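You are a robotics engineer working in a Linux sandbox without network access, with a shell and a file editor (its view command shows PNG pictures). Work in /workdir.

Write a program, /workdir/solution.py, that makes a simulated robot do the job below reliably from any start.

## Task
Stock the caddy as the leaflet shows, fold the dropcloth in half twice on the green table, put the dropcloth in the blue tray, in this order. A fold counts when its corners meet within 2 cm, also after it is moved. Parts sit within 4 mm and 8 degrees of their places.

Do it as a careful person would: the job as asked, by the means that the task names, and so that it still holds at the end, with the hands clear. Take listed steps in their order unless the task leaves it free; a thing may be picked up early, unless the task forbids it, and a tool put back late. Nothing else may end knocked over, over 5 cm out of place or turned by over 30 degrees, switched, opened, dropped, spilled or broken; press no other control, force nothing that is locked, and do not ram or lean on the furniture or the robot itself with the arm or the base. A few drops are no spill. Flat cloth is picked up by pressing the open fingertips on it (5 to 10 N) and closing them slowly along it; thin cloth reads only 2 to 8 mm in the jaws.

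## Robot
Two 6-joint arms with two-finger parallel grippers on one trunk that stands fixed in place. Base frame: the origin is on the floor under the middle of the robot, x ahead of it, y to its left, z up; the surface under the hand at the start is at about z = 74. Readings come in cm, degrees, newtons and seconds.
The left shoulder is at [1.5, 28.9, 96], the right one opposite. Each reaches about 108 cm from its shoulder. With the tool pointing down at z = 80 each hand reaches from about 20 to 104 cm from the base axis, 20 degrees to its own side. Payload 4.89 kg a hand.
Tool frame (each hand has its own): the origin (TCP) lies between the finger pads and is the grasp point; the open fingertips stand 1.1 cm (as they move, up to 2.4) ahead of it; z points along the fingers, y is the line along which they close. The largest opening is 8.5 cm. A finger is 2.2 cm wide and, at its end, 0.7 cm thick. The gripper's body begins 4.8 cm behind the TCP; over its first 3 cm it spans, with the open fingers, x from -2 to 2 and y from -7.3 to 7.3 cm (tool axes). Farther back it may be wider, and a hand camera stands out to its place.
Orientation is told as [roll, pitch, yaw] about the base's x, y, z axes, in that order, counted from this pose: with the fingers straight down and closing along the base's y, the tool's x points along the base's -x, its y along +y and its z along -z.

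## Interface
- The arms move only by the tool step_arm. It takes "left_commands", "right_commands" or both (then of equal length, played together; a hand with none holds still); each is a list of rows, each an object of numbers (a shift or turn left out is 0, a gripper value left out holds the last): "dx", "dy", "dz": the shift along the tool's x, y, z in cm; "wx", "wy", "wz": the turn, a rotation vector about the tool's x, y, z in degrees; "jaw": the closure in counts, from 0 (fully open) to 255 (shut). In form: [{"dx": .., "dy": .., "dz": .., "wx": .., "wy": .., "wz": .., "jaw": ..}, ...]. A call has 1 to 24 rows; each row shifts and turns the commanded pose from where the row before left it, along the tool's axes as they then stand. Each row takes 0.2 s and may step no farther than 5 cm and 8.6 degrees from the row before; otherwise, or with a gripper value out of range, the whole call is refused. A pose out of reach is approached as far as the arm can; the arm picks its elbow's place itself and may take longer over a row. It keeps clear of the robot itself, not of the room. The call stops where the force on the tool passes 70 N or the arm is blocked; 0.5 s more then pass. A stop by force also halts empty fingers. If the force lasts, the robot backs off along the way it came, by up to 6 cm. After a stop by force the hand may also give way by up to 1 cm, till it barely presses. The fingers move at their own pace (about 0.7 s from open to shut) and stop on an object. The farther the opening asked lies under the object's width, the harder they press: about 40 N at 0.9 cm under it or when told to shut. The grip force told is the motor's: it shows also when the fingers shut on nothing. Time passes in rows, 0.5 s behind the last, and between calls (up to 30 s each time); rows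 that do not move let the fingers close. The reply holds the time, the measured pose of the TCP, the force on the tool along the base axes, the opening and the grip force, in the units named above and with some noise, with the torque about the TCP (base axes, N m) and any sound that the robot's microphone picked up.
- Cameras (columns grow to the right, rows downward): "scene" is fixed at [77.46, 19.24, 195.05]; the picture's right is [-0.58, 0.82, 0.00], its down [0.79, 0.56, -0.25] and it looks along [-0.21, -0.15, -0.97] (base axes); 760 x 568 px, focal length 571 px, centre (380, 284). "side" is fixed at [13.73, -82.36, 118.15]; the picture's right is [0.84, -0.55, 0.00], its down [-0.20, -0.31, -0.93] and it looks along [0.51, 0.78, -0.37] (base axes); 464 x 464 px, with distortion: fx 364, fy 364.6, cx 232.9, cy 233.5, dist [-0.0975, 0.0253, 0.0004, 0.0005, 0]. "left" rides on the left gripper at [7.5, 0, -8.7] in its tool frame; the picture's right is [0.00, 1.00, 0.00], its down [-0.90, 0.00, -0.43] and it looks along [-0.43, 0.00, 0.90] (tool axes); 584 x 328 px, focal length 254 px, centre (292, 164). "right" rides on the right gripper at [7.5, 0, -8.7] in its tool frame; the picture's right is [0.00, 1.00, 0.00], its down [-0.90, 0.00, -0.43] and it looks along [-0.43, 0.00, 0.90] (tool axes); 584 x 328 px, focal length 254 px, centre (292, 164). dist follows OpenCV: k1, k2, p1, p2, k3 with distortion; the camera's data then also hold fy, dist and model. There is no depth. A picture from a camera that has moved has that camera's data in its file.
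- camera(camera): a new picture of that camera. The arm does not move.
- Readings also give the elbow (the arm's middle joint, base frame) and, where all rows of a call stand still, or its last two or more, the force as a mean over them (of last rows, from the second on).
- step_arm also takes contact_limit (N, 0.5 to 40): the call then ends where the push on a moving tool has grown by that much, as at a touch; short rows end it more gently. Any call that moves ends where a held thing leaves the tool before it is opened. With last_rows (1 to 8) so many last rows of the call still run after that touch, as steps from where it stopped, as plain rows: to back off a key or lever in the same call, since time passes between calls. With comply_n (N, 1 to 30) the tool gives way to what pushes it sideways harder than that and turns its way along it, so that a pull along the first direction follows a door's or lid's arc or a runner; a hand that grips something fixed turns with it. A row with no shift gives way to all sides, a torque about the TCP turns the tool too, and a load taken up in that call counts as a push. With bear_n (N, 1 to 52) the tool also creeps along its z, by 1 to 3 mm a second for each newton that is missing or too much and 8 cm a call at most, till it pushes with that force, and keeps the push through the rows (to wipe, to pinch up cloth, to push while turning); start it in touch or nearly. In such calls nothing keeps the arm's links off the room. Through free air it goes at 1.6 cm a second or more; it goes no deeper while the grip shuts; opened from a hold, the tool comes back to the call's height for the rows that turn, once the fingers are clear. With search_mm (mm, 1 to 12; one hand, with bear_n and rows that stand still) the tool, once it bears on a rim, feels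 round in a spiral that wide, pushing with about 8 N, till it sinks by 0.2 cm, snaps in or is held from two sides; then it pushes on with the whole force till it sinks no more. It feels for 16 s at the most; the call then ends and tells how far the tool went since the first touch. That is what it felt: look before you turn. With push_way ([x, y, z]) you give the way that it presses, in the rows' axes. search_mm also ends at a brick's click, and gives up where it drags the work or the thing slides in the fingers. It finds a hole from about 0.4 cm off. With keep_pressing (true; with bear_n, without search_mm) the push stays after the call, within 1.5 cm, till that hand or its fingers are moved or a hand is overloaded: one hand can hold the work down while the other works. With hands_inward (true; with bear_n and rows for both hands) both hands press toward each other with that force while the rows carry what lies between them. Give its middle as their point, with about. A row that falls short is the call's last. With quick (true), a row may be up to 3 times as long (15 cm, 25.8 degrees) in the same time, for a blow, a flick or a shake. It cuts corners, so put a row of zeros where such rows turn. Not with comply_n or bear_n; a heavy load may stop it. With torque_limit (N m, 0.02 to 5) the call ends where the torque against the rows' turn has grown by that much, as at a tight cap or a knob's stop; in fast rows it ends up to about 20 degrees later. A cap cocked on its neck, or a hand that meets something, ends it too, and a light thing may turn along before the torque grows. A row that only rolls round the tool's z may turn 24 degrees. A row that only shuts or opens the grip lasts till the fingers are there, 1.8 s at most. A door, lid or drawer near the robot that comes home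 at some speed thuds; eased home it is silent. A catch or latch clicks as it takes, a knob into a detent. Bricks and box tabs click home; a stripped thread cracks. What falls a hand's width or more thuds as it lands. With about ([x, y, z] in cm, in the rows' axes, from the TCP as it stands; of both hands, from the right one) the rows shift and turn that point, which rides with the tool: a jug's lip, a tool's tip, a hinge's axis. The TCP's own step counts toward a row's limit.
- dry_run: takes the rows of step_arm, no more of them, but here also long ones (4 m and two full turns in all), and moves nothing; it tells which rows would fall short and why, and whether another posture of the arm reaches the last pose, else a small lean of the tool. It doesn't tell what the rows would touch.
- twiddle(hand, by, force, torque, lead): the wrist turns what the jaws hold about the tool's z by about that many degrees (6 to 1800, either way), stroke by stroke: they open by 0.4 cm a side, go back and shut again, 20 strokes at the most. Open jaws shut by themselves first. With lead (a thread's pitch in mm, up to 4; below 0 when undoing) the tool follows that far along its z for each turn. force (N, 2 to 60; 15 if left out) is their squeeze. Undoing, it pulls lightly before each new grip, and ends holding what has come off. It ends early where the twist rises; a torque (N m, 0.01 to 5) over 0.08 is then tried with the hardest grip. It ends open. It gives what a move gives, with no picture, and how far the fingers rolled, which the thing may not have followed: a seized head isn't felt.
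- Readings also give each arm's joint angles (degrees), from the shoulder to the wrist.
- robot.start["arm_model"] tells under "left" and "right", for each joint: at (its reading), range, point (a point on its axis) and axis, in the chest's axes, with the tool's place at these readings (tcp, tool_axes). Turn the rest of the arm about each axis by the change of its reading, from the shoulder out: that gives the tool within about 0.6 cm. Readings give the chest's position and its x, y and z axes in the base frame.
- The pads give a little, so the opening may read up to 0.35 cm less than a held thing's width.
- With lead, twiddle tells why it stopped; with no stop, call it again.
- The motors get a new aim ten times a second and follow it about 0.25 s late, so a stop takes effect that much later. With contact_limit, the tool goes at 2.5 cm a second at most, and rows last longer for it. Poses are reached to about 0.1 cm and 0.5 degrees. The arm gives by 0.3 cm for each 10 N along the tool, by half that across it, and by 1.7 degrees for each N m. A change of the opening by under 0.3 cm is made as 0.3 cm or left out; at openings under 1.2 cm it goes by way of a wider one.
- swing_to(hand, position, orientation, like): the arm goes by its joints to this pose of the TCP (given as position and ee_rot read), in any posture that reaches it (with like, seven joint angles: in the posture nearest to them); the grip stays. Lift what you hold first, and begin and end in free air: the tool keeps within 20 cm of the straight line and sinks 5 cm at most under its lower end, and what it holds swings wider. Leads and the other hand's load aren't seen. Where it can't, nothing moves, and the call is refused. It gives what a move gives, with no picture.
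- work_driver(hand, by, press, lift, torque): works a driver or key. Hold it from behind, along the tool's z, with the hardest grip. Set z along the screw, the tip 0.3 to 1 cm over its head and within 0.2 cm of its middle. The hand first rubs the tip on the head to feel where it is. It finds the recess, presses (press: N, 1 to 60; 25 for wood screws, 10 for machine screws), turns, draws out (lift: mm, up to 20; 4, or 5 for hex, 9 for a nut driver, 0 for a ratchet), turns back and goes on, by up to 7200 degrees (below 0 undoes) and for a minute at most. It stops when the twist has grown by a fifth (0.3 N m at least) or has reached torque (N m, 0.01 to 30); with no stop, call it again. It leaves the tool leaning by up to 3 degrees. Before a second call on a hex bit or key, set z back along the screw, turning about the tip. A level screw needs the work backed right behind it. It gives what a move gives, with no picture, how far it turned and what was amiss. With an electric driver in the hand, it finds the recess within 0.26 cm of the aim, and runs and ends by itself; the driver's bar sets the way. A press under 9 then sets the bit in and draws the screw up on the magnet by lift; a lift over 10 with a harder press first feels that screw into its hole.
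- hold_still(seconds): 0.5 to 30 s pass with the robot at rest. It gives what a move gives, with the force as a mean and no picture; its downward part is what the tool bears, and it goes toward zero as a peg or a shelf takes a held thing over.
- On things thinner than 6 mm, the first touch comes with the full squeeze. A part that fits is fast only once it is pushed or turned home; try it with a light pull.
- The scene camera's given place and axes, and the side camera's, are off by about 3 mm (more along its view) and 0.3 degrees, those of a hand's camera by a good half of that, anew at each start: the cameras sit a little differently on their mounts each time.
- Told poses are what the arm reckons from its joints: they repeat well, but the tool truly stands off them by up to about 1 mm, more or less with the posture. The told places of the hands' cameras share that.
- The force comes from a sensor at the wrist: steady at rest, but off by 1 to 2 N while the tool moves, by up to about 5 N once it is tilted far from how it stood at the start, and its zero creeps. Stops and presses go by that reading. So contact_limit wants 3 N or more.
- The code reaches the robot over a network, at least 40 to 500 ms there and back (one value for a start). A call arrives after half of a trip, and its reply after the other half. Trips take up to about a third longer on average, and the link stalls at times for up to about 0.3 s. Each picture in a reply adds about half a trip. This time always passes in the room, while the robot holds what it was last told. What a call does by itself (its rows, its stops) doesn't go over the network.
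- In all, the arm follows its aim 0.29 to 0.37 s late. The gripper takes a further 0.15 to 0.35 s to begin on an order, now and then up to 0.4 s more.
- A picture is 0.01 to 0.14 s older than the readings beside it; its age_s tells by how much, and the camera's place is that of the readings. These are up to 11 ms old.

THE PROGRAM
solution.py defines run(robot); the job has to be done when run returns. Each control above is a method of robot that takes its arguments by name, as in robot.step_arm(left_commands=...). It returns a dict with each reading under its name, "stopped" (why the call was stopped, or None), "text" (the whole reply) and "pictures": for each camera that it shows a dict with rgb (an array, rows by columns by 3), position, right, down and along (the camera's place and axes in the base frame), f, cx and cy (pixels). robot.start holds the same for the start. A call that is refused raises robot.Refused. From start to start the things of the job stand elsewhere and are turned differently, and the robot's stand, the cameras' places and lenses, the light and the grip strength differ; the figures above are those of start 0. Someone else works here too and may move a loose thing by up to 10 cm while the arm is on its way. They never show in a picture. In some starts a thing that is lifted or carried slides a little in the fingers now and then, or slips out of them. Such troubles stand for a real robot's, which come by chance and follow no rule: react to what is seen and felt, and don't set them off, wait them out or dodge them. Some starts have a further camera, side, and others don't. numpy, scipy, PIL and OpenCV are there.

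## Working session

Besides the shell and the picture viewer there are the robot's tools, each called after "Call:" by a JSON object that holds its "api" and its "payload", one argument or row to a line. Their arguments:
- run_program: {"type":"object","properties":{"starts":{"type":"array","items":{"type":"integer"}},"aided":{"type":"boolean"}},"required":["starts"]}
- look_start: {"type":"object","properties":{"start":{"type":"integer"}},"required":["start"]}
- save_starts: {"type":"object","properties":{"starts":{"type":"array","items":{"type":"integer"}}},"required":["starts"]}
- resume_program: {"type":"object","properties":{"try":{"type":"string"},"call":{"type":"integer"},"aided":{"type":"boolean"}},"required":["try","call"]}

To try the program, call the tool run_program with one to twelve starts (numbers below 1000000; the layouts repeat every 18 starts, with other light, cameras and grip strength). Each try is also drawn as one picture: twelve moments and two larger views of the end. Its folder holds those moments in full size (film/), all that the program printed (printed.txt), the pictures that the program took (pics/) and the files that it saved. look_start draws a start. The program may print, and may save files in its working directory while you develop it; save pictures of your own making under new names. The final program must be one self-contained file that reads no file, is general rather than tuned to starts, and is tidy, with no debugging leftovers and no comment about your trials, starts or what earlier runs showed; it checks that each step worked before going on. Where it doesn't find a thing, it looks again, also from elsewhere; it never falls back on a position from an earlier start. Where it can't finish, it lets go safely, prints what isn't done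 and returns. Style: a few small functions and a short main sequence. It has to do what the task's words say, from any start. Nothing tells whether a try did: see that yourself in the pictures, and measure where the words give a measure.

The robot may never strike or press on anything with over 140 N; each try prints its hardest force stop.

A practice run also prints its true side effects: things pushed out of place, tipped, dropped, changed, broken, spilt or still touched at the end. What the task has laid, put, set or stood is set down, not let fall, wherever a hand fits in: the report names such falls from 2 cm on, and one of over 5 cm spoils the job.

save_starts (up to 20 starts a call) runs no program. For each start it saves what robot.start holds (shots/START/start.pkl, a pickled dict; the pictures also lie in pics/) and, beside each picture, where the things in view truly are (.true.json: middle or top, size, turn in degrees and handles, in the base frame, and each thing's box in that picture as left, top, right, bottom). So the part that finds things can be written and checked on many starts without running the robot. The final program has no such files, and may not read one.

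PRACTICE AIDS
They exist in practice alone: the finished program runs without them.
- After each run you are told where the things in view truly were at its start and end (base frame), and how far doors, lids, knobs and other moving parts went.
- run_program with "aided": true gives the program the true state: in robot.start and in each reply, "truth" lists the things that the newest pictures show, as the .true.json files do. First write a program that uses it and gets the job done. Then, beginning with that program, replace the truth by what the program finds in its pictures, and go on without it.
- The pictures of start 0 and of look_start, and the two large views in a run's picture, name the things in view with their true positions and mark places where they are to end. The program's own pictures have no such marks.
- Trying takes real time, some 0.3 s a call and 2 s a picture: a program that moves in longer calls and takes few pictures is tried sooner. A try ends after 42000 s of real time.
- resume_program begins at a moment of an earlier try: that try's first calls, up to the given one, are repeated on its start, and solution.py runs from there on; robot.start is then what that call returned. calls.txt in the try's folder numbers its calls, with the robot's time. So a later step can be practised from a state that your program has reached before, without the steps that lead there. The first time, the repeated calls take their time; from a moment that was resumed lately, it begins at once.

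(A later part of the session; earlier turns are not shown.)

```bash
cd /workdir; cat src/p6_cloth.py
```

```text
# ---------------------------------------------------------------- holding the cloth

OPENING = 5.5
Pinch = namedtuple("Pinch", "xy inward axes opening drift")
V = dict(force1=8, force2=8, force3=10, w1=5.5, w2=5.5, w3=6.5, tilt=45, flat_tilt=45, land=1.8, drag=4, inset=1.8)


def lane(bench):
    """The y of the middle of the free table between the caddy and the tray."""
    return min((bench.caddy[1] + 13.6 + corners_of(bench.tray)[:, 1].min()) / 2, bench.caddy[1] + 41)


def obstacles(bench):
    """The things on the table; of the tray, its four walls."""
    half = bench.tray.half + bench.tray.radius
    walls = [bench.tray._replace(xy=placed(vec(side * (half - 0.3) * axis, 0), bench.tray.xy, bench.tray.yaw)[:2],
                                 half=(half - 0.3) * axis[::-1], radius=0.3) for axis in np.eye(2) for side in (-1, 1)]
    return bench.solids()[1:] + walls


def has_room(arms, bench, ways):
    """Whether the hands keep clear of the table, of the things on it and of each other on their ways."""
    outside, solids = hand_points(5), obstacles(bench)
    for leg, share in product(range(len(next(iter(ways.values())))), (0.25, 0.5, 0.75, 1)):
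        tools = {hand: between(([arms.aim[hand]] + way)[leg], way[leg], share) for hand, way in ways.items()}
        hands = np.array([spread_out(tool, outside) for tool in tools.values()])
        if (gap(hands, solids).min() < 0.5 or hands[:, outside[:, 2] < -2, 2].min() < TABLE + 0.5
                or min(forearm_room(hand, tool, solids) for hand, tool in tools.items()) < 0.5
                or (len(hands) > 1 and norm(hands[0][:, None] - hands[1]).min() < 4)):
            return False
    return True


def lies_clear(bench, end, direction, length, width):
    """Whether cloth of this size that reaches back from a place would lie on the free table."""
    border = placed(frame(length / 2, width / 2, TABLE + 1, -length / 2)[:, 0], end, heading(direction))
    return gap(border, obstacles(bench)).min() > 0.8 and border[:, 0].min() > bench.corner[0] + 1


def look_down(arms, targets, height):
    """Pictures of the table around a target for each hand."""
    ways = {}
    for hand, xy in targets.items():
        rise(arms, hand)
        for pitch in (15, 5, -5, -15, -25, -35):
            axes = tool_axes(0, pitch)
            pose = Pose(vec(xy - (height * np.tan(np.radians(13 - pitch)), 0), TABLE + height) - axes @ CAMERA_MOUNT, axes)
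            if arms.reaches({hand: [pose]}):
                ways[hand] = [pose]
                break
    if ways:
        arms.go(ways, width=1.5)
    return [arms.look(hand) for hand in targets]


def park(arms, bench, hand):
    """Take a hand out of the other one's way."""
    rise(arms, hand)
    arms.move(hand, Pose(vec(42, lane(bench) + SIDE[hand] * 50, 112), tool_axes()))


def find_tray(arms, bench):
    pictures, tray = [], None
    for shift in ((0, 0), (-10, 0), (14, 0), (0, 12), (0, -12)):
        pictures += look_down(arms, {LEFT: (tray.xy if tray else bench.corner + (28, 100)) + shift}, 45)
        tray = see_tray(pictures, bench)
        if tray and np.abs(tray.half - (14.9, 10.9)).max() < 0.6:
            bench.tray = tray._replace(half=tray.half - 0.6)
            note("tray", tray)
            return
    raise Unfinished("the blue tray was not found")


def look_at_cloth(arms, bench):
    """The cloth's outline, from as many views as it takes to see all of it."""
    pictures, sheet = [], None
    centre = vec(bench.caddy[0] + 8, lane(bench))
    for shift in ((0, 0), (12, 0), (-11, 0), (0, 14), (0, -14)):
        pictures += look_down(arms, {hand: centre + shift + (0, SIDE[hand] * 15) for hand in HANDS}, 50)
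        sheet = see_cloth(pictures, bench)
        if sheet and sheet.whole:
            break
    if sheet is None:
        raise Unfinished("the cloth is not on the table")
    note("sheet", sheet.area, sheet.whole, [(tip.xy, tip.flaw) for tip in sheet.tips if tip.flaw < 1.2], truth(arms, "seen") is None)
    return sheet


def look_at_tips(arms, bench, hand, place):
    """The tips of the cloth around a place, as seen by one hand while the other one holds it."""
    sheet = see_cloth(look_down(arms, {hand: place}, 42), bench)
    if sheet is None:
        raise Setback("the cloth does not lie where it was drawn")
    note("sheet", sheet.area, sheet.whole, [(tip.xy, tip.flaw) for tip in sheet.tips if tip.flaw < 1.2], truth(arms, "seen") is None)
    return sheet.tips


def fingertips_of(arms, hand):
    """The place of a hand's shut fingertips, and their height over the table."""
    point = spread_out(arms.aim[hand], vec(0, 0, fingertip(0)))
    return point[:2], point[2] - TABLE


def fingertips_at(xy, height, axes, opening=0.0):
    """The tool pose with the fingertips' lowest edge at this height over the table."""
    return Pose(vec(xy, TABLE + height + 1.1 * abs(axes[2, 0])) - axes[:, 2] * fingertip(opening), axes)


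def tipped(axes, swing):
    """Tool axes with the fingers swung toward a level direction, by as many degrees as that is long."""
    return turn([swing[1], -swing[0], 0]) @ axes


def reaching(hand, xy, height, axes):
    """Like fingertips_at, but with the fingers swung outward as far as the arm needs to get there."""
    out = xy - SHOULDER[hand]
    for lean in range(0, 50, 3):
        cos, sin = toward(lean)
        if np.hypot(norm(out) - 26.7 * sin - 10 * cos, TABLE + height - 96 + 26.7 * cos - 10 * sin) < 80:
            break
    return fingertips_at(xy, height, tipped(axes, unit(out) * lean))


def pinch_at(xy, inward, near, opening=OPENING, drift=0):
    """A pinch that closes along a direction; of its two possible yaws it has the one nearer to near."""
    return Pinch(xy, inward, tool_axes(near + wrap(heading(inward) - 90 - near, 180)), opening, drift)


def pinch_tip(tip, near):
    return pinch_at(tip.xy + tip.inward * (1.4 + OPENING / 2), tip.inward, near)


def kept(arms, hand, yaw):
    """The hold that a hand has already, as a pinch."""
    return Pinch(fingertips_of(arms, hand)[0], vec(0, 0), tool_axes(yaw), 0, 0)


def approach(pinch):
    low = fingertips_at(pinch.xy, 0, pinch.axes, pinch.opening)
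    return [shifted(low, (0, 0, height)) for height in (13, 3, 1.5, 0)]


def retreat(hand, tool):
    """The way out of the cloth that a hand has laid down."""
    out = shifted(tool, (0, 0, 1.2) - 3.5 * tool.axes[:, 2])
    x, y, z = spread_out(out, vec(0, 0, fingertip(0)))
    return [out, reaching(hand, vec(x, y), z - TABLE + 12, tool_axes(heading(tool.axes[:, 1]) - 90))]


def holds_cloth(arms, hand):
    return 0.08 < arms.width(hand) < 2.5 and arms.squeeze(hand) > 2


def in_turn(stages):
    return {hand: [stage[hand] for stage in stages] for hand in stages[0]}


class Hold:
    """Pinches of one or both hands that carry the cloth as one, and the swing that they are to give it."""

    def __init__(self, pinches, swing, rise=0):
        self.pinches, self.swing = pinches, swing
        ends = [pinch.xy + pinch.inward * pinch.opening * pinch.drift for pinch in pinches.values()]
        self.middle, self.span = np.mean(ends, axis=0), np.hypot(norm(ends[0] - ends[-1]), rise)
        self.sides = {hand: unit(end - self.middle) / 2 for hand, end in zip(pinches, ends)}

    def at(self, xy, height, share=1, tilt=(0, 0)):
        """The hands' poses with the middle between their fingertips at a place, after a share of the swing."""
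        swing = spin(self.swing * share)
        return {hand: reaching(hand, xy + swing[:2, :2] @ self.sides[hand] * (self.span - 0.4), height, tipped(swing @ pinch.axes, tilt))
                for hand, pinch in self.pinches.items()}

    def lifting(self, xy, height):
        """Stages that lift the cloth and swing it to hang at a place."""
        return [self.at(self.middle + (xy - self.middle) * share, height * rise, share)
                for share, rise in ((0, 0.5), (0.3, 0.9), (0.65, 1), (1, 1))]

    def laying(self, end, direction, length, drag, tilt, floor=0.0):
        """Stages that lift the cloth till this length of it hangs free, and stages that lay it down behind the fingertips."""
        return (self.lifting(end - direction * (length + drag + 2), floor + length + 3),
                [self.at(end - direction * back, floor + V["land"] + height, 1, -direction * tilt * share)
                 for back, height, share in ((7, 4.5, 0.8), (1.5, 0.7, 1), (0, 0, 1))])

    def ways(self, arms, stages):
        """The hands' ways down to their pinches and on through the stages."""
        return {hand: (approach(pinch)[::3] if pinch.opening else [arms.aim[hand]] * 2) + [stage[hand] for stage in stages]
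                + retreat(hand, stages[-1][hand]) for hand, pinch in self.pinches.items()}


def nudge(arms, rows):
    """Play rows as they are, and keep the aims up to date."""
    arms.send(rows)
    for hand in rows:
        shift = sum(vec(0, row.get("dy", 0), row.get("dz", 0)) for row in rows[hand])
        arms.aim[hand] = arms.pose(hand) if arms.reading["stopped"] else compose(arms.aim[hand], Pose(shift, np.eye(3)))


def closing_rows(pinch, opening):
    """Rows that shut the fingers slowly with their tips kept on the table."""
    widths = [*np.arange(opening, 1.3, -0.45), 0]
    way = -np.sign(pinch.axes[:2, 1] @ pinch.inward) * pinch.drift
    shifts = [{"dy": way * (after - before), "dz": fingertip(before) - fingertip(after)} for before, after in zip(widths, widths[1:])]
    return [shift | {"jaw": jaw_counts(width)} for shift, width in zip([{}] + shifts + [{}] * 2, widths[1:] + [0] * 3)]


def take_hold(arms, pinches, force):
    """Press the open fingertips on the cloth and gather it between them."""
    opening = next(iter(pinches.values())).opening
    ways = {hand: approach(pinch) for hand, pinch in pinches.items()}
    arms.go({hand: way[:3] for hand, way in ways.items()}, step=(4.5, 3.5, 1.6), width=opening)
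    if V.get("pics"): [arms.look(hand) for hand in pinches]
    idle = {hand: arms.force(hand)[2] for hand in pinches}
    arms.follow({hand: way[3:] for hand, way in ways.items()}, step=0.35, contact_limit=force + 4)
    for _ in range(6):
        lack = {hand: force + idle[hand] - arms.force(hand)[2] for hand in pinches}
        if max(map(abs, lack.values())) < 2.5:
            break
        nudge(arms, {hand: [{"dz": 0.03 * lack[hand]}, {}, {}] for hand in pinches})
    for _ in range(3):
        nudge(arms, {hand: closing_rows(pinch, opening) for hand, pinch in pinches.items()})
        opening = min(map(arms.width, pinches))
        if not arms.reading["stopped"]:
            break
    arms.follow({hand: [shifted(arms.aim[hand], vec(pinch.inward * 2 * pinch.drift, 2.5))] for hand, pinch in pinches.items()}, step=1)
    note("PINCH", [(hand[0], pinch.xy, pinch.inward, arms.width(hand), arms.squeeze(hand)) for hand, pinch in pinches.items()])
    if V.get("pics"): [arms.look(hand) for hand in pinches]; truth(arms, "pinched")


def let_go_of_cloth(arms, hands):
    note("RELEASE", [(hand[0], *fingertips_of(arms, hand), arms.width(hand)) for hand in hands])
    if V.get("pics"): [arms.look(hand) for hand in hands]; truth(arms, "held")
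    arms.grip(hands, 3.2)
    arms.go({hand: retreat(hand, arms.aim[hand]) for hand in hands}, step=(1, 3), width=4.5)


def handle(arms, bench, plans, force=8):
    """Pinch the cloth, lift it and lay it down by the first plan that has room and is in reach; returns that plan."""
    for plan in plans:
        hold, lifting, laying = plan[:3]
        ways = hold.ways(arms, lifting + laying)
        if has_room(arms, bench, ways) and arms.reaches(ways):
            break
    else:
        raise Setback("there is no room to handle the cloth")
    note("PLAN", plans.__name__, [pinch.xy for pinch in hold.pinches.values()], hold.swing, hold.span, plan[3:], [pose.place for pose in laying[-1].values()])
    take_hold(arms, {hand: pinch for hand, pinch in hold.pinches.items() if pinch.opening}, force)
    for stages, step in ((lifting, 3.8), (laying, [3, 3, 2, 1][-len(laying):]), ([], 0)):
        if not all(holds_cloth(arms, hand) for hand in hold.pinches):
            raise Setback("the cloth is not in the fingers")
        if stages:
            arms.go(in_turn(stages), step=step)
        if stages is lifting: [arms.look(hand) for hand in list(hold.pinches)[:2 if V.get("pics") else 1]]; truth(arms, "hung")
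    return plan


def put_down(arms, bench):
    """After a setback: lay whatever the hands still hold of the cloth on the free table."""
    hands = [hand for hand in HANDS if holds_cloth(arms, hand)]
    for hand in set(HANDS) - set(hands):
        arms.grip([hand], 3.2)
        park(arms, bench, hand)
    if hands:
        hold = Hold({hand: kept(arms, hand, heading(arms.aim[hand].axes[:, 1]) - 90) for hand in hands}, 0)
        height = max(14, *(fingertips_of(arms, hand)[1] for hand in hands))
        middle = vec(bench.caddy[0] + 10, lane(bench))
        arms.go(in_turn([hold.at(hold.middle, height), hold.at(middle - (6, 0), height), hold.at(middle + (10, 0), 7)]), step=3)
        let_go_of_cloth(arms, hands)


# ---------------------------------------------------------------- opening the cloth

def trailing_plans(bench, sheet):
    """Ways for the left hand to hang the cloth from a tip and draw it over the table, so that its lowest corner trails."""
    for tip, inset in product(sorted(sheet.tips, key=lambda tip: -tip.quality), (0, 5)):
        start, end = bench.caddy[:2] + (inset - 6, 22 + inset), bench.caddy[:2] + (38, 58)
        pinch = pinch_tip(tip, -30)
        hold = Hold({LEFT: pinch}, heading(end - start) - heading(pinch.axes[:, 1]))
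        laying = [hold.at(end + (start - end) * share, height) for share, height in ((0.17, 19), (0, 17), (0, 15))]
        yield hold, hold.lifting(start, 58), laying, end + 42 * unit(start - end)


def stretching_plans(arms, bench, tips):
    """Ways for the right hand to take the trailing corner, and for both to lay the cloth so that the next corners trail."""
    holder, height = fingertips_of(arms, LEFT)
    pinch = pinch_tip(max(tips, key=lambda tip: norm(tip.xy - holder)), -45)
    swing = 90 - heading(holder - pinch.xy)
    hold = Hold({LEFT: kept(arms, LEFT, -swing), RIGHT: pinch}, swing, height)
    for near, far in ((-9, 29), (-5, 29), (-1, 29), (-5, 25)):
        start, end = bench.caddy[:2] + (near, 39), bench.caddy[:2] + (far, 39)
        yield hold, hold.lifting(start, 40), [hold.at(start + (2, 0), 33), hold.at(end - (4, 0), 8), hold.at(end, 6)]


def spreading_plans(arms, bench, tips):
    """Ways for the left hand to take the other end of the right hand's short edge, and for both to lay the cloth flat."""
    holder, height = fingertips_of(arms, RIGHT)
    corners = [tip for tip in tips if tip.flaw < 1.2 and 23 < norm(tip.xy - holder) < 36 and tip.xy[0] < holder[0] - 8]
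    if not corners:
        raise Setback("the next corner does not show")
    pinch = pinch_tip(min(corners, key=lambda tip: tip.flaw), 90)
    hang = CLOTH_LENGTH - 6
    for (short, tilt), far, facing, side in product(((0, V["flat_tilt"]), (0, 0), (4, 0), (8, 0)), (38, 35, 32, 29, 26), (0, 7, 14, -7), range(36, 50, 2)):
        end, direction = bench.caddy[:2] + (far, side), toward(facing)
        if lies_clear(bench, end + 4 * direction, direction, hang + 4 - short, CLOTH_WIDTH):
            swing = wrap(facing + 90 - heading(pinch.xy - holder))
            hold = Hold({LEFT: pinch, RIGHT: kept(arms, RIGHT, 0)}, swing, height)
            lifting, laying = hold.laying(end, direction, hang - short, 2, tilt, short)
            yield hold, lifting, laying, direction, end, short, tilt


def open_out(arms, bench, sheet):
    """Get hold of two corners of a short edge and lay the cloth flat; returns the direction in which it was laid."""
    park(arms, bench, RIGHT)
    tail = handle(arms, bench, trailing_plans(bench, sheet))[3]
    handle(arms, bench, stretching_plans(arms, bench, look_at_tips(arms, bench, RIGHT, tail)))
    let_go_of_cloth(arms, [LEFT])
    tips = look_at_tips(arms, bench, LEFT, fingertips_of(arms, RIGHT)[0] + (-24, 18))
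    direction = handle(arms, bench, spreading_plans(arms, bench, tips))[3]
    V["pics"] = 1
    let_go_of_cloth(arms, HANDS)
    return direction


# ---------------------------------------------------------------- folding the cloth

def first_fold_line(sheet, direction):
    """The middles of the long edges, left and right, measured from the corners that trailed; None unless that half lies flat."""
    for hem in find_hems(sheet):
        if hem.corners == 2 and hem.inward @ direction > 0.8 and abs(norm(hem.left - hem.right) - CLOTH_WIDTH) < 1.5:
            runs = [max((straight_run(sheet.outline, corner, side) - corner for side in (1, -1)), key=lambda run: run @ hem.inward)
                    for corner in (hem.left, hem.right)]
            note("hem", hem, runs)
            if all(norm(run) > 28 and unit(run) @ hem.inward > 0.99 for run in runs):
                return [corner + hem.inward * CLOTH_LENGTH / 2 + (unit(run) - hem.inward * (unit(run) @ hem.inward)) * CLOTH_LENGTH / 2
                        for corner, run in zip((hem.left, hem.right), runs)]
    return None


def folding_plans(bench, ends, insets, length, opening, choices):
    """Ways to pinch both ends of a fold line, hang the cloth doubled from it and lay it down.

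    Each choice holds the swing, the hands' yaws, the heading in which the cloth is laid and where its middle comes to lie.
    """
    along, hang = unit(ends[0] - ends[1]), (length - opening) / 2
    for (swing, yaws, facing, middle), tilt in [(choice, V["tilt"] * share) for share in (1, 0.65, 0.3) for choice in choices]:
        direction, across = toward(facing), toward(heading(along) - 90)
        hold = Hold({hand: pinch_at(end - SIDE[hand] * inset * along, across, yaw, opening)
                     for hand, end, inset, yaw in zip(HANDS, ends, insets, yaws)}, swing - heading(across))
        end = middle + direction * (hang - length / 4)
        if lies_clear(bench, end + 3 * direction, direction, hang + 5 + V["drag"], norm(ends[0] - ends[1]) + 1):
            yield hold, *hold.laying(end, direction, hang, V["drag"], tilt), direction, end, tilt


def fold_lengthwise(arms, bench, ends):
    """Make the first fold; it comes to lie on the left."""
    x = np.clip(52, bench.caddy[0] + 7, bench.caddy[0] + 13)
    choices = [(swing, (-swing, -swing), 90, vec(x + shift, bench.caddy[1] + side))
               for shift, side, swing in product((0, -3, 3), (37, 35), (-90, 90))]
    handle(arms, bench, folding_plans(bench, ends, (V["inset"],) * 2, CLOTH_LENGTH, V["w1"], choices), V["force1"])
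    let_go_of_cloth(arms, HANDS)


def sides_of(sheet):
    """The corners of a folded cloth: near right and near left, far right and far left."""
    corners, misfit = fit_rectangle(sheet.outline)
    note("rectangle", corners, norm(corners - np.roll(corners, 1, 0)), misfit)
    pairs = corners[np.argsort(corners[:, 0])].reshape(2, 2, 2)
    return np.array([pair[np.argsort(pair[:, 1])] for pair in pairs])


def fold_across(arms, bench, sheet):
    """Make the second fold; returns the direction in which it comes to lie."""
    x = np.clip(50, bench.caddy[0] + 5, bench.caddy[0] + 12)
    choices = [(0, (-90, 90), facing, vec(x + shift, lane(bench) + side)) for shift, side, facing in product((0, 4, 8), (3, 0), (0, 180))]
    plans = folding_plans(bench, sides_of(sheet).mean(0)[::-1], (V["inset"] + 0.7, V["inset"]), CLOTH_WIDTH, V["w2"], choices)
    direction = handle(arms, bench, plans, V["force2"])[3]
    let_go_of_cloth(arms, HANDS)
    return direction


def carrying_plans(bench, sheet, side, tail, into_tray):
    """Ways for the left hand to lift the folded cloth by the middle of one side and lay it in the tray."""
    corners = sides_of(sheet)
    middles = np.concatenate([corners.mean(0), corners.mean(1)])
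    edge, other = middles[(middles @ side).argmax()], middles[(middles @ side).argmin()]
    inward, length = unit(other - edge), norm(other - edge)
    hang = length - tail - V["w3"]
    way = inward if tail > 0 else -inward
    for near, flip, tilt in product((-45, 135), (0, 180), (32, 20)):
        pinch = pinch_at(edge + inward * (tail + V["w3"] / 2), inward, near, V["w3"], 0.5)
        swing = wrap(wrap(bench.tray.yaw + 90 * (length < 20.5) - heading(way), 180) + flip) if into_tray else 0
        hold, direction = Hold({LEFT: pinch}, swing), toward(heading(way) + swing)
        end = (bench.tray.xy if into_tray else vec(np.clip(50, bench.caddy[0] + 7, bench.caddy[0] + 12), lane(bench) + 1)) + direction * (hang - length / 2)
        lifting, laying = hold.laying(end, direction, hang + 1, 1, tilt, 0.6 * into_tray)
        if into_tray:
            lifting = hold.lifting(end - direction * (hang + 2), hang + 11)
            laying = [hold.at(end - direction * (hang + 2), hang + 4)] + laying
        yield hold, lifting, laying, direction, end, tilt


def carry(arms, bench, sheet, side, tail, into_tray):
    park(arms, bench, RIGHT)
    handle(arms, bench, carrying_plans(bench, sheet, side, tail, into_tray), V["force3"])
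    let_go_of_cloth(arms, [LEFT])


def fold_once(arms, bench):
    direction = None
    for _ in range(V.get("tries", 4)):
        sheet = look_at_cloth(arms, bench)
        try:
            ends = direction is not None and first_fold_line(sheet, direction)
            if ends:
                return fold_lengthwise(arms, bench, ends)
            V["pics"] = 0
            direction = None
            direction = open_out(arms, bench, sheet)
        except Setback as setback:
            print(f"opening the cloth: {setback}")
            direction = None
            put_down(arms, bench)
    raise Unfinished("the cloth could not be opened")
```

```bash
cd /workdir; cat src/p4_stock.py; cat src/p9_main.py
```

```text
# ---------------------------------------------------------------- stocking the caddy

CARRY = TABLE + 14
Grasp = namedtuple("Grasp", "tool hover over exit")


class Part:
    """A part, its seat in the caddy's frame, and the height at which it meets that seat."""

    def __init__(self, name, shape, colour, seat, rim, rivals=()):
        self.name, self.shape, self.tint, self.rivals = name, shape, colour, rivals
        self.seat, self.rim = vec(*seat), rim
        self.pose, self.held, self.seated = None, None, False


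def leaflet_parts(patches):
    """The parts in the leaflet's order; each pot belongs in the well behind the patch of its colour."""
    white = patches[(patches[:, 2] - norm(patches[:, :2])).argmax()]
    return [Part("sanding block", BLOCK, white + (0.03, -0.02, -1.1), SLOT, CADDY_TOP),
            Part("tape roll", TAPE, white + (-0.49, 0.49, -0.4), HUB, TABLE + 2.4),
            Part("filler bottle", BOTTLE, white + (0.62, -0.85, -0.7), HUB, TABLE + 2.4),
            *(Part("roller sleeve", SLEEVE, white + (0.03, -0.58, -0.4), peg, TABLE + 6) for peg in PEGS),
            *(Part("sample pot", POT, patch, (WELL_X, y), CADDY_TOP, patches) for patch, y in zip(patches, WELLS_Y))]


def solid_of(shape, pose):
    radius = shape.radius + 0.07 * (shape is POT)
    return Solid(pose.place[:2], heading(pose.axes[:, 0]), vec(*shape.half), radius,
                 pose.place[2], pose.place[2] + shape.height)


class Bench:
    """Where the caddy, the parts and the furniture were last seen."""

    def __init__(self, caddy, corner, shelf, parts):
        self.caddy, self.corner, self.shelf, self.parts, self.tray = caddy, corner, shelf, parts, None

    def in_caddy(self, xy, z):
        return Pose(placed(vec(*xy, z), self.caddy[:2], self.caddy[2]), spin(self.caddy[2]))

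    def caddy_solids(self):
        blocks = [((0, 0), (9.2, 13), 0, CADDY_FLOOR), ((-5.4, 0), (3.8, 13), 0, CADDY_TOP),
                  (SLOT, (5.2, 1.9), 0, CADDY_TOP), *((peg, (0, 0), 0.35, TABLE + 6) for peg in PEGS)]
        return [Solid(self.in_caddy(xy, 0).place[:2], self.caddy[2], vec(*half), radius, TABLE, top)
                for xy, half, radius, top in blocks]

    def stocked_caddy(self):
        return Solid(self.caddy[:2], self.caddy[2], vec(9.2, 13), 0, TABLE, CADDY_FLOOR + 10)

    def part_solids(self, without=None):
        poses = [(part, self.in_caddy(part.seat, CADDY_FLOOR) if part.seated else part.pose) for part in self.parts]
        return [solid_of(part.shape, pose) for part, pose in poses if pose and part is not without]

    def furniture(self):
        """The table, and the leaflet's stand with its shelf, legs and sloping board."""
        return [Solid(self.corner + (35, 63), 0, vec(35, 63), 0, 0, TABLE),
                Solid(self.shelf + (10, 0), 0, vec(10, 22.4), 0, SHELF_TOP - 1.8, SHELF_TOP),
                Solid(self.shelf + (12.5, 0), 0, vec(10, 20), 0, TABLE, SHELF_TOP),
                Solid(self.shelf + (11, 0), 0, vec(10, 21.5), 0, SHELF_TOP, SHELF_TOP + 27, 0.72)]

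    def solids(self, without=None):
        return self.furniture() + self.caddy_solids() + self.part_solids(without)


def survey_views(arms, caddy):
    """Pictures that together cover the table around the caddy."""
    rise(arms, RIGHT)
    eyes = ((2, 4, 38, 18), (4, 25, 40, 15), (18, 22, 40, 10), (18, 4, 40, 10), (22, -9, 35, 12))
    return [arms.view(RIGHT, vec(caddy[:2] + (x, y), TABLE + z), 0, pitch, 1.5) for x, y, z, pitch in eyes]


def rise(arms, hand, height=CARRY + 4.5):
    if arms.aim[hand].place[2] < height - 0.5:
        arms.move(hand, at_height(arms.aim[hand], height), step=3)


def study_bench(arms):
    """Find the caddy, calibrate the right camera on it, then find the furniture and the parts."""
    for eye in ((42, -35), (58, -35), (45, -10), (35, -55), (45, 15)):
        first = arms.view(RIGHT, vec(*eye, TABLE + 48), width=1.5)
        caddy = find_caddy([first], vec(*eye) + (8, 0), (28, 32))
        if caddy is not None:
            break
    else:
        raise Setback("the caddy was not found")
    views = ((-3, -4, 30, 70, 15), (-3, 4, 30, -70, 15), (-5, 0, 34, 0, 20))
    close = [arms.view(RIGHT, vec(caddy[:2] + (x, y), TABLE + z), yaw, pitch) for x, y, z, yaw, pitch in views]
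    wide = survey_views(arms, caddy)
    caddy, arms.camera_error[RIGHT] = calibrate([first, wide[0], *close], caddy)
    pictures = [picture.correct(arms.camera_error[RIGHT]) for picture in [first, *close, *wide]]
    bench = Bench(caddy, *find_furniture(pictures, caddy), leaflet_parts(patch_tints(close[-1], caddy)))
    note("bench", bench.caddy, bench.corner - caddy[:2], bench.shelf - caddy[:2])
    find_parts(pictures, bench)
    return bench


def find_parts(pictures, bench):
    """Note where each part that is not yet seated stands."""
    low, high = bench.corner + (2.6, -1), vec(bench.shelf[0] + 2, bench.caddy[1] + 45)
    for part in bench.parts:
        part.pose = None
    for part in bench.parts:
        if not part.seated:
            others = bench.part_solids()
            found = find_standing(pictures, part, (low + high) / 2, (high - low) / 2, 0.2)
            part.pose = next((pose for pose in found if gap(pose.place + (0, 0, 2), others) > 1), None)


def survey(arms, bench):
    pictures = survey_views(arms, bench.caddy)
    locate_caddy(pictures[0], bench, bench.part_solids())
    find_parts(pictures, bench)


def locate_caddy(picture, bench, solids):
    caddy, quality = fit_caddy([picture], bench.caddy, solids)
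    note("caddy", caddy, quality)
    if quality < 0.6:
        caddy = find_caddy([picture], bench.caddy[:2], (13, 13))
    if caddy is None:
        raise Setback("the caddy is not where it was")
    bench.caddy = caddy


def locate_part(arms, part):
    """Measure a part from close above."""
    if part.pose is None:
        raise Setback("it was not found")
    rise(arms, RIGHT)
    picture = arms.view(RIGHT, vec(part.pose.place[:2] - (8, 0), TABLE + 26.5), 0, 0, part.shape.width + 1.4)
    found = find_standing([picture], part, part.pose.place[:2], (1.5, 1.5), 0.1)
    if not found:
        raise Setback("it is no longer where it was")
    part.pose = found[0]


def grasp_poses(shape, pose, lean):
    """Tool poses that would hold a standing part, each with a cost for being awkward or off the wanted lean."""
    yaws, offsets, rolls = range(-120, 121, 15), (0,), (0,)
    if shape is BLOCK:
        yaws = [wrap(heading(pose.axes[:, 0]) + flip) for flip in (0, 180)]
        offsets, rolls = (0, -1.5, 1.5, -3, 3, -3.8, 3.8), (0, -7, 7)
    sides = (-4.38, 4.38) if shape is TAPE else (0,)
    pitches = (0, -15, 15, -30, 30, -45, 45, -60, 60)
    for yaw, pitch, roll, offset, side, share in product(yaws, pitches, rolls, offsets, sides, (1, 0.7)):
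        axes = tool_axes(yaw, pitch, roll)
        pad = pose.place + placed(vec(offset, side, shape.height - shape.depth * share + 1), (0, 0), yaw)
        cost = abs(yaw) / 400 + abs(offset) / 15 + abs(pitch - lean) / 50 + 0.5 * bool(pitch - lean or roll) + 0.7 * (1 - share)
        yield cost, Pose(pad - axes[:, 2] * (fingertip(shape.width) - 1), axes)


def check_grasp(bench, part, tool):
    """The way to and from a grasp, and the least room that the hand and the part have on it."""
    shape, solids = part.shape, bench.solids(part)
    hand = spread_out(tool, hand_points(shape.width + 1.4))
    body = hand[(hand - tool.place) @ tool.axes[:, 2] < -5]
    back = -6 * tool.axes[:, 2]
    over = back + (0, 0, max(0, CARRY - hand[:, 2].min() - back[2]))
    room = min(gap(hand, solids).min(), gap(body, [solid_of(shape, part.pose)]).min(), forearm_room(RIGHT, tool, solids),
               *(gap(hand + back + (over - back) * share, solids).min() for share in (0, 0.3, 0.6)))
    rim = spread_out(part.pose, shape.top[:, 0])
    overlap = rim[:, 0].max() - bench.shelf[0] + 1.2 if rim[:, 1].min() < bench.shelf[1] + 23.5 else 0
    exits = [vec(0, 0, 0.4)]
    if overlap > 0:
        exits = [vec(-overlap, overlap * slant, 0.4) for slant in (0, -0.6, 0.6, -1.2, 1.2, -2, 2)]
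    both = np.concatenate([hand, rim])
    rooms = [min(gap(both + way + (0, 0, lift), solids).min() for lift in (0, 3, 6)) for way in exits]
    best = int(np.argmax(np.minimum(rooms, 0.8)))
    return min(room, rooms[best]), Grasp(tool, shifted(tool, back), shifted(tool, over), exits[best])


def plan_grasp(arms, bench, part, lean=0):
    """The least awkward grasp that has room and is in reach, or None."""
    rated = []
    for cost, tool in sorted(grasp_poses(part.shape, part.pose, lean), key=lambda entry: entry[0]):
        if len(rated) > 6 and max(entry[0] for entry in rated) > 1.1 - cost:
            break
        room, grasp = check_grasp(bench, part, tool)
        if room > 0.25:
            rated.append((min(room, 1.1) - cost, room, grasp))
    for _, room, grasp in sorted(rated, key=lambda entry: -entry[0])[:25]:
        if arms.reaches({RIGHT: [grasp.over, grasp.hover, grasp.tool, shifted(grasp.tool, grasp.exit + (0, 0, CARRY - TABLE))]}):
            note("grasp", part.name, room, grasp.tool.place, grasp.tool.axes[:, 2], heading(-grasp.tool.axes[:, 0]), grasp.exit)
            return grasp
    return None


def holds(arms, part):
    return abs(arms.width(RIGHT) - part.shape.width) < 0.4 and arms.squeeze(RIGHT) > 4


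def pick_up(arms, part, grasp):
    """Take a part and lift it over the others; its pose in the tool frame goes into part.held."""
    shape = part.shape
    arms.move(RIGHT, grasp.over, width=shape.width + 1.4)
    if arms.feel(RIGHT, grasp.hover, grasp.tool):
        guesses = [shifted(part.pose, vec(shift, 0)) for shift in around(0.4)]
        pose, quality = best_fit([arms.look(RIGHT)], shape, guesses, STANDING)
        note("before closing", pose.place - part.pose.place, quality)
        if quality > FAIR_FIT - 0.1 and norm(pose.place - part.pose.place) < 0.6:
            arms.grip([RIGHT], shape.width - (0.4 if shape is TAPE else 0.7))
    if not holds(arms, part):
        arms.grip([RIGHT], shape.width + 1.4)
        arms.move(RIGHT, grasp.hover, grasp.over, step=1.5)
        raise Setback("the fingers did not get hold of it")
    part.held, part.pose = relative(grasp.tool, part.pose), None
    out = shifted(grasp.tool, grasp.exit)
    up = shifted(out, (0, 0, CARRY - TABLE - grasp.exit[2]))
    arms.move(RIGHT, out, out, up, up, step=(0.8, 1, 3, 1))


def carrying(held, pose):
    """The tool pose that brings a held part to this pose."""
    return compose(pose, relative(held, Pose(np.zeros(3), np.eye(3))))


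def plan_release(arms, bench, part, spot, turns):
    """Of the part's possible turns at a spot, the one that leaves the hand most room; None if there is none."""
    hand, solids, rated = hand_points(part.shape.width + 0.8), bench.solids(part), []
    for angle in turns:
        tool = carrying(part.held, Pose(spot.place, spot.axes @ spin(angle)))
        room = min(gap(spread_out(tool, hand), solids).min(), forearm_room(RIGHT, tool, solids))
        if room > 0.05:
            rated.append((min(room, 0.7) - abs(wrap(heading(tool.axes[:, 1]) - 90)) / 100, angle, tool))
    for _, angle, tool in sorted(rated, key=lambda entry: -entry[0])[:12]:
        if arms.reaches({RIGHT: [shifted(tool, (0, 0, CARRY - spot.place[2])), tool]}):
            return angle
    return None


def measure_held(arms, bench, part):
    """Measure the part in the fingers and the caddy under it in one picture."""
    if not holds(arms, part):
        raise Setback("it slipped out of the fingers")
    picture = arms.look(RIGHT)
    held, quality = find_in_hand(picture, part.shape, part.held)
    note("held", held.place - part.held.place, turn_between(part.held.axes, held.axes), quality)
    if quality > FAIR_FIT:
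        part.held = held
    locate_caddy(picture, bench, bench.part_solids() + [solid_of(part.shape, compose(picture.tool, part.held))])


def insert(arms, bench, part):
    """Lower the held part into its seat; tells whether it went in."""
    turns = (0, 180) if part.shape is BLOCK else range(0, 360, 5)
    angle = plan_release(arms, bench, part, bench.in_caddy(part.seat, CADDY_FLOOR), turns)
    if angle is None:
        return False

    def tool(xy, z):
        spot = bench.in_caddy(xy, z)
        return carrying(part.held, Pose(spot.place, spot.axes @ spin(angle)))

    for shift in [vec(0, 0), *around(0.14)[:5]]:
        arms.move(RIGHT, tool((WELL_X, part.seat[1]), CARRY), step=4)
        measure_held(arms, bench, part)
        above, start = tool(part.seat + shift, CARRY), tool(part.seat + shift, part.rim + 0.7)
        arms.move(RIGHT, above, above, start, step=2.5)
        error = vec((compose(arms.pose(RIGHT), part.held).place - compose(start, part.held).place)[:2], 0)
        end = shifted(tool(part.seat + shift, CADDY_FLOOR - 0.7), -error)
        arms.feel(RIGHT, shifted(start, -error), end, limit=5, step=0.3)
        foot = compose(arms.pose(RIGHT), part.held).place[2]
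        note("insert", part.name, shift, error, foot)
        if holds(arms, part) and foot < (part.rim + 0.35 if part.shape is TAPE else CADDY_FLOOR + 0.8):
            return True
        arms.move(RIGHT, above, above, step=2)
    return False


def let_go(arms, part):
    arms.grip([RIGHT], part.shape.width + 0.8)
    part.held = None
    clear = shifted(arms.aim[RIGHT], -6 * arms.aim[RIGHT].axes[:, 2])
    arms.move(RIGHT, clear, at_height(clear, max(clear.place[2], CARRY + 4.5)), step=(2, 3))


def set_aside(arms, bench, part):
    """Stand the held part on the roomiest free spot of the table."""
    spots = level_grid(bench.caddy[:2] + (13, 12), (14, 18), TABLE + 2, 2).reshape(-1, 3)
    shelf = Solid(bench.shelf + (7, 0), 0, vec(10, 24), 0, TABLE, SHELF_TOP)
    cloth_side = Solid(bench.caddy[:2] + (0, 56), 0, vec(60, 30), 0, TABLE, SHELF_TOP)
    room = gap(spots, bench.caddy_solids()[1:] + bench.part_solids(part) + [shelf, cloth_side]
               + [bench.caddy_solids()[0]._replace(top=SHELF_TOP)])
    for index in np.argsort(-room)[:40]:
        spot = Pose(vec(spots[index, :2], TABLE), np.eye(3))
        angle = plan_release(arms, bench, part, spot, (0, 180) if part.shape is BLOCK else range(0, 360, 15))
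        if angle is not None:
            down = carrying(part.held, Pose(spot.place, spin(angle)))
            above = shifted(down, (0, 0, CARRY - TABLE))
            arms.move(RIGHT, at_height(arms.aim[RIGHT], max(arms.aim[RIGHT].place[2], above.place[2])), above, above,
                      shifted(down, (0, 0, 2.5)), step=3)
            arms.feel(RIGHT, shifted(down, (0, 0, -0.3)), limit=4, step=0.3)
            part.pose = Pose(spot.place, spin(angle))
            return let_go(arms, part)
    raise Unfinished(f"there is no room to put the {part.name} down")


def is_seated(pictures, bench, part):
    seat = bench.in_caddy(part.seat, CADDY_FLOOR)
    pose, quality = fit_part(pictures, part.shape, seat, (0.3, 0.3, 0.2, 1, 1, 2), bench.part_solids(part))
    note("seated?", part.name, pose.place - seat.place, quality)
    return quality > 0.42 and norm(pose.place - seat.place) < 0.7


def make_room(arms, bench, part):
    """Move the nearest loose neighbour of a part out of the way."""
    others = [other for other in bench.parts if other.pose and other is not part]
    for other in sorted(others, key=lambda other: norm(other.pose.place - part.pose.place))[:2]:
        locate_part(arms, other)
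        grasp = plan_grasp(arms, bench, other)
        if grasp:
            pick_up(arms, other, grasp)
            return set_aside(arms, bench, other)
    raise Setback("there is no room to take hold of it")


def advance(arms, bench, part):
    """Bring a part into its seat, or at least a step nearer to that."""
    locate_part(arms, part)
    upright = Pose(bench.in_caddy(part.seat, CADDY_FLOOR + part.shape.height - part.shape.depth + 1).place, tool_axes())
    lean = 0 if arms.reaches({RIGHT: [at_height(upright, CARRY), upright]}) else 15
    grasp = plan_grasp(arms, bench, part, lean)
    if grasp is None:
        return make_room(arms, bench, part)
    pick_up(arms, part, grasp)
    if grasp.tool.axes[2, 2] > -toward(lean + 2)[0] or not insert(arms, bench, part):
        return set_aside(arms, bench, part)
    let_go(arms, part)
    part.seated = is_seated([arms.look(RIGHT)], bench, part)


def recover(arms, bench):
    """After a setback: put down what is held and look the table over again."""
    for part in bench.parts:
        if part.held and holds(arms, part):
            set_aside(arms, bench, part)
        part.held = None
    survey(arms, bench)


def stock_caddy(arms, bench):
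    for part in bench.parts:
        for _ in range(7):
            try:
                advance(arms, bench, part)
            except Setback as setback:
                print(f"{part.name}: {setback}")
                recover(arms, bench)
            if part.seated:
                break
        else:
            raise Unfinished(f"the {part.name} is not in the caddy")


# ---------------------------------------------------------------- the job

def run(robot):
    arms = Arms(robot)
    arms.move(LEFT, Pose(vec(45, 45, 108), tool_axes()))
    bench = study_bench(arms)
    stock_caddy(arms, bench)
```

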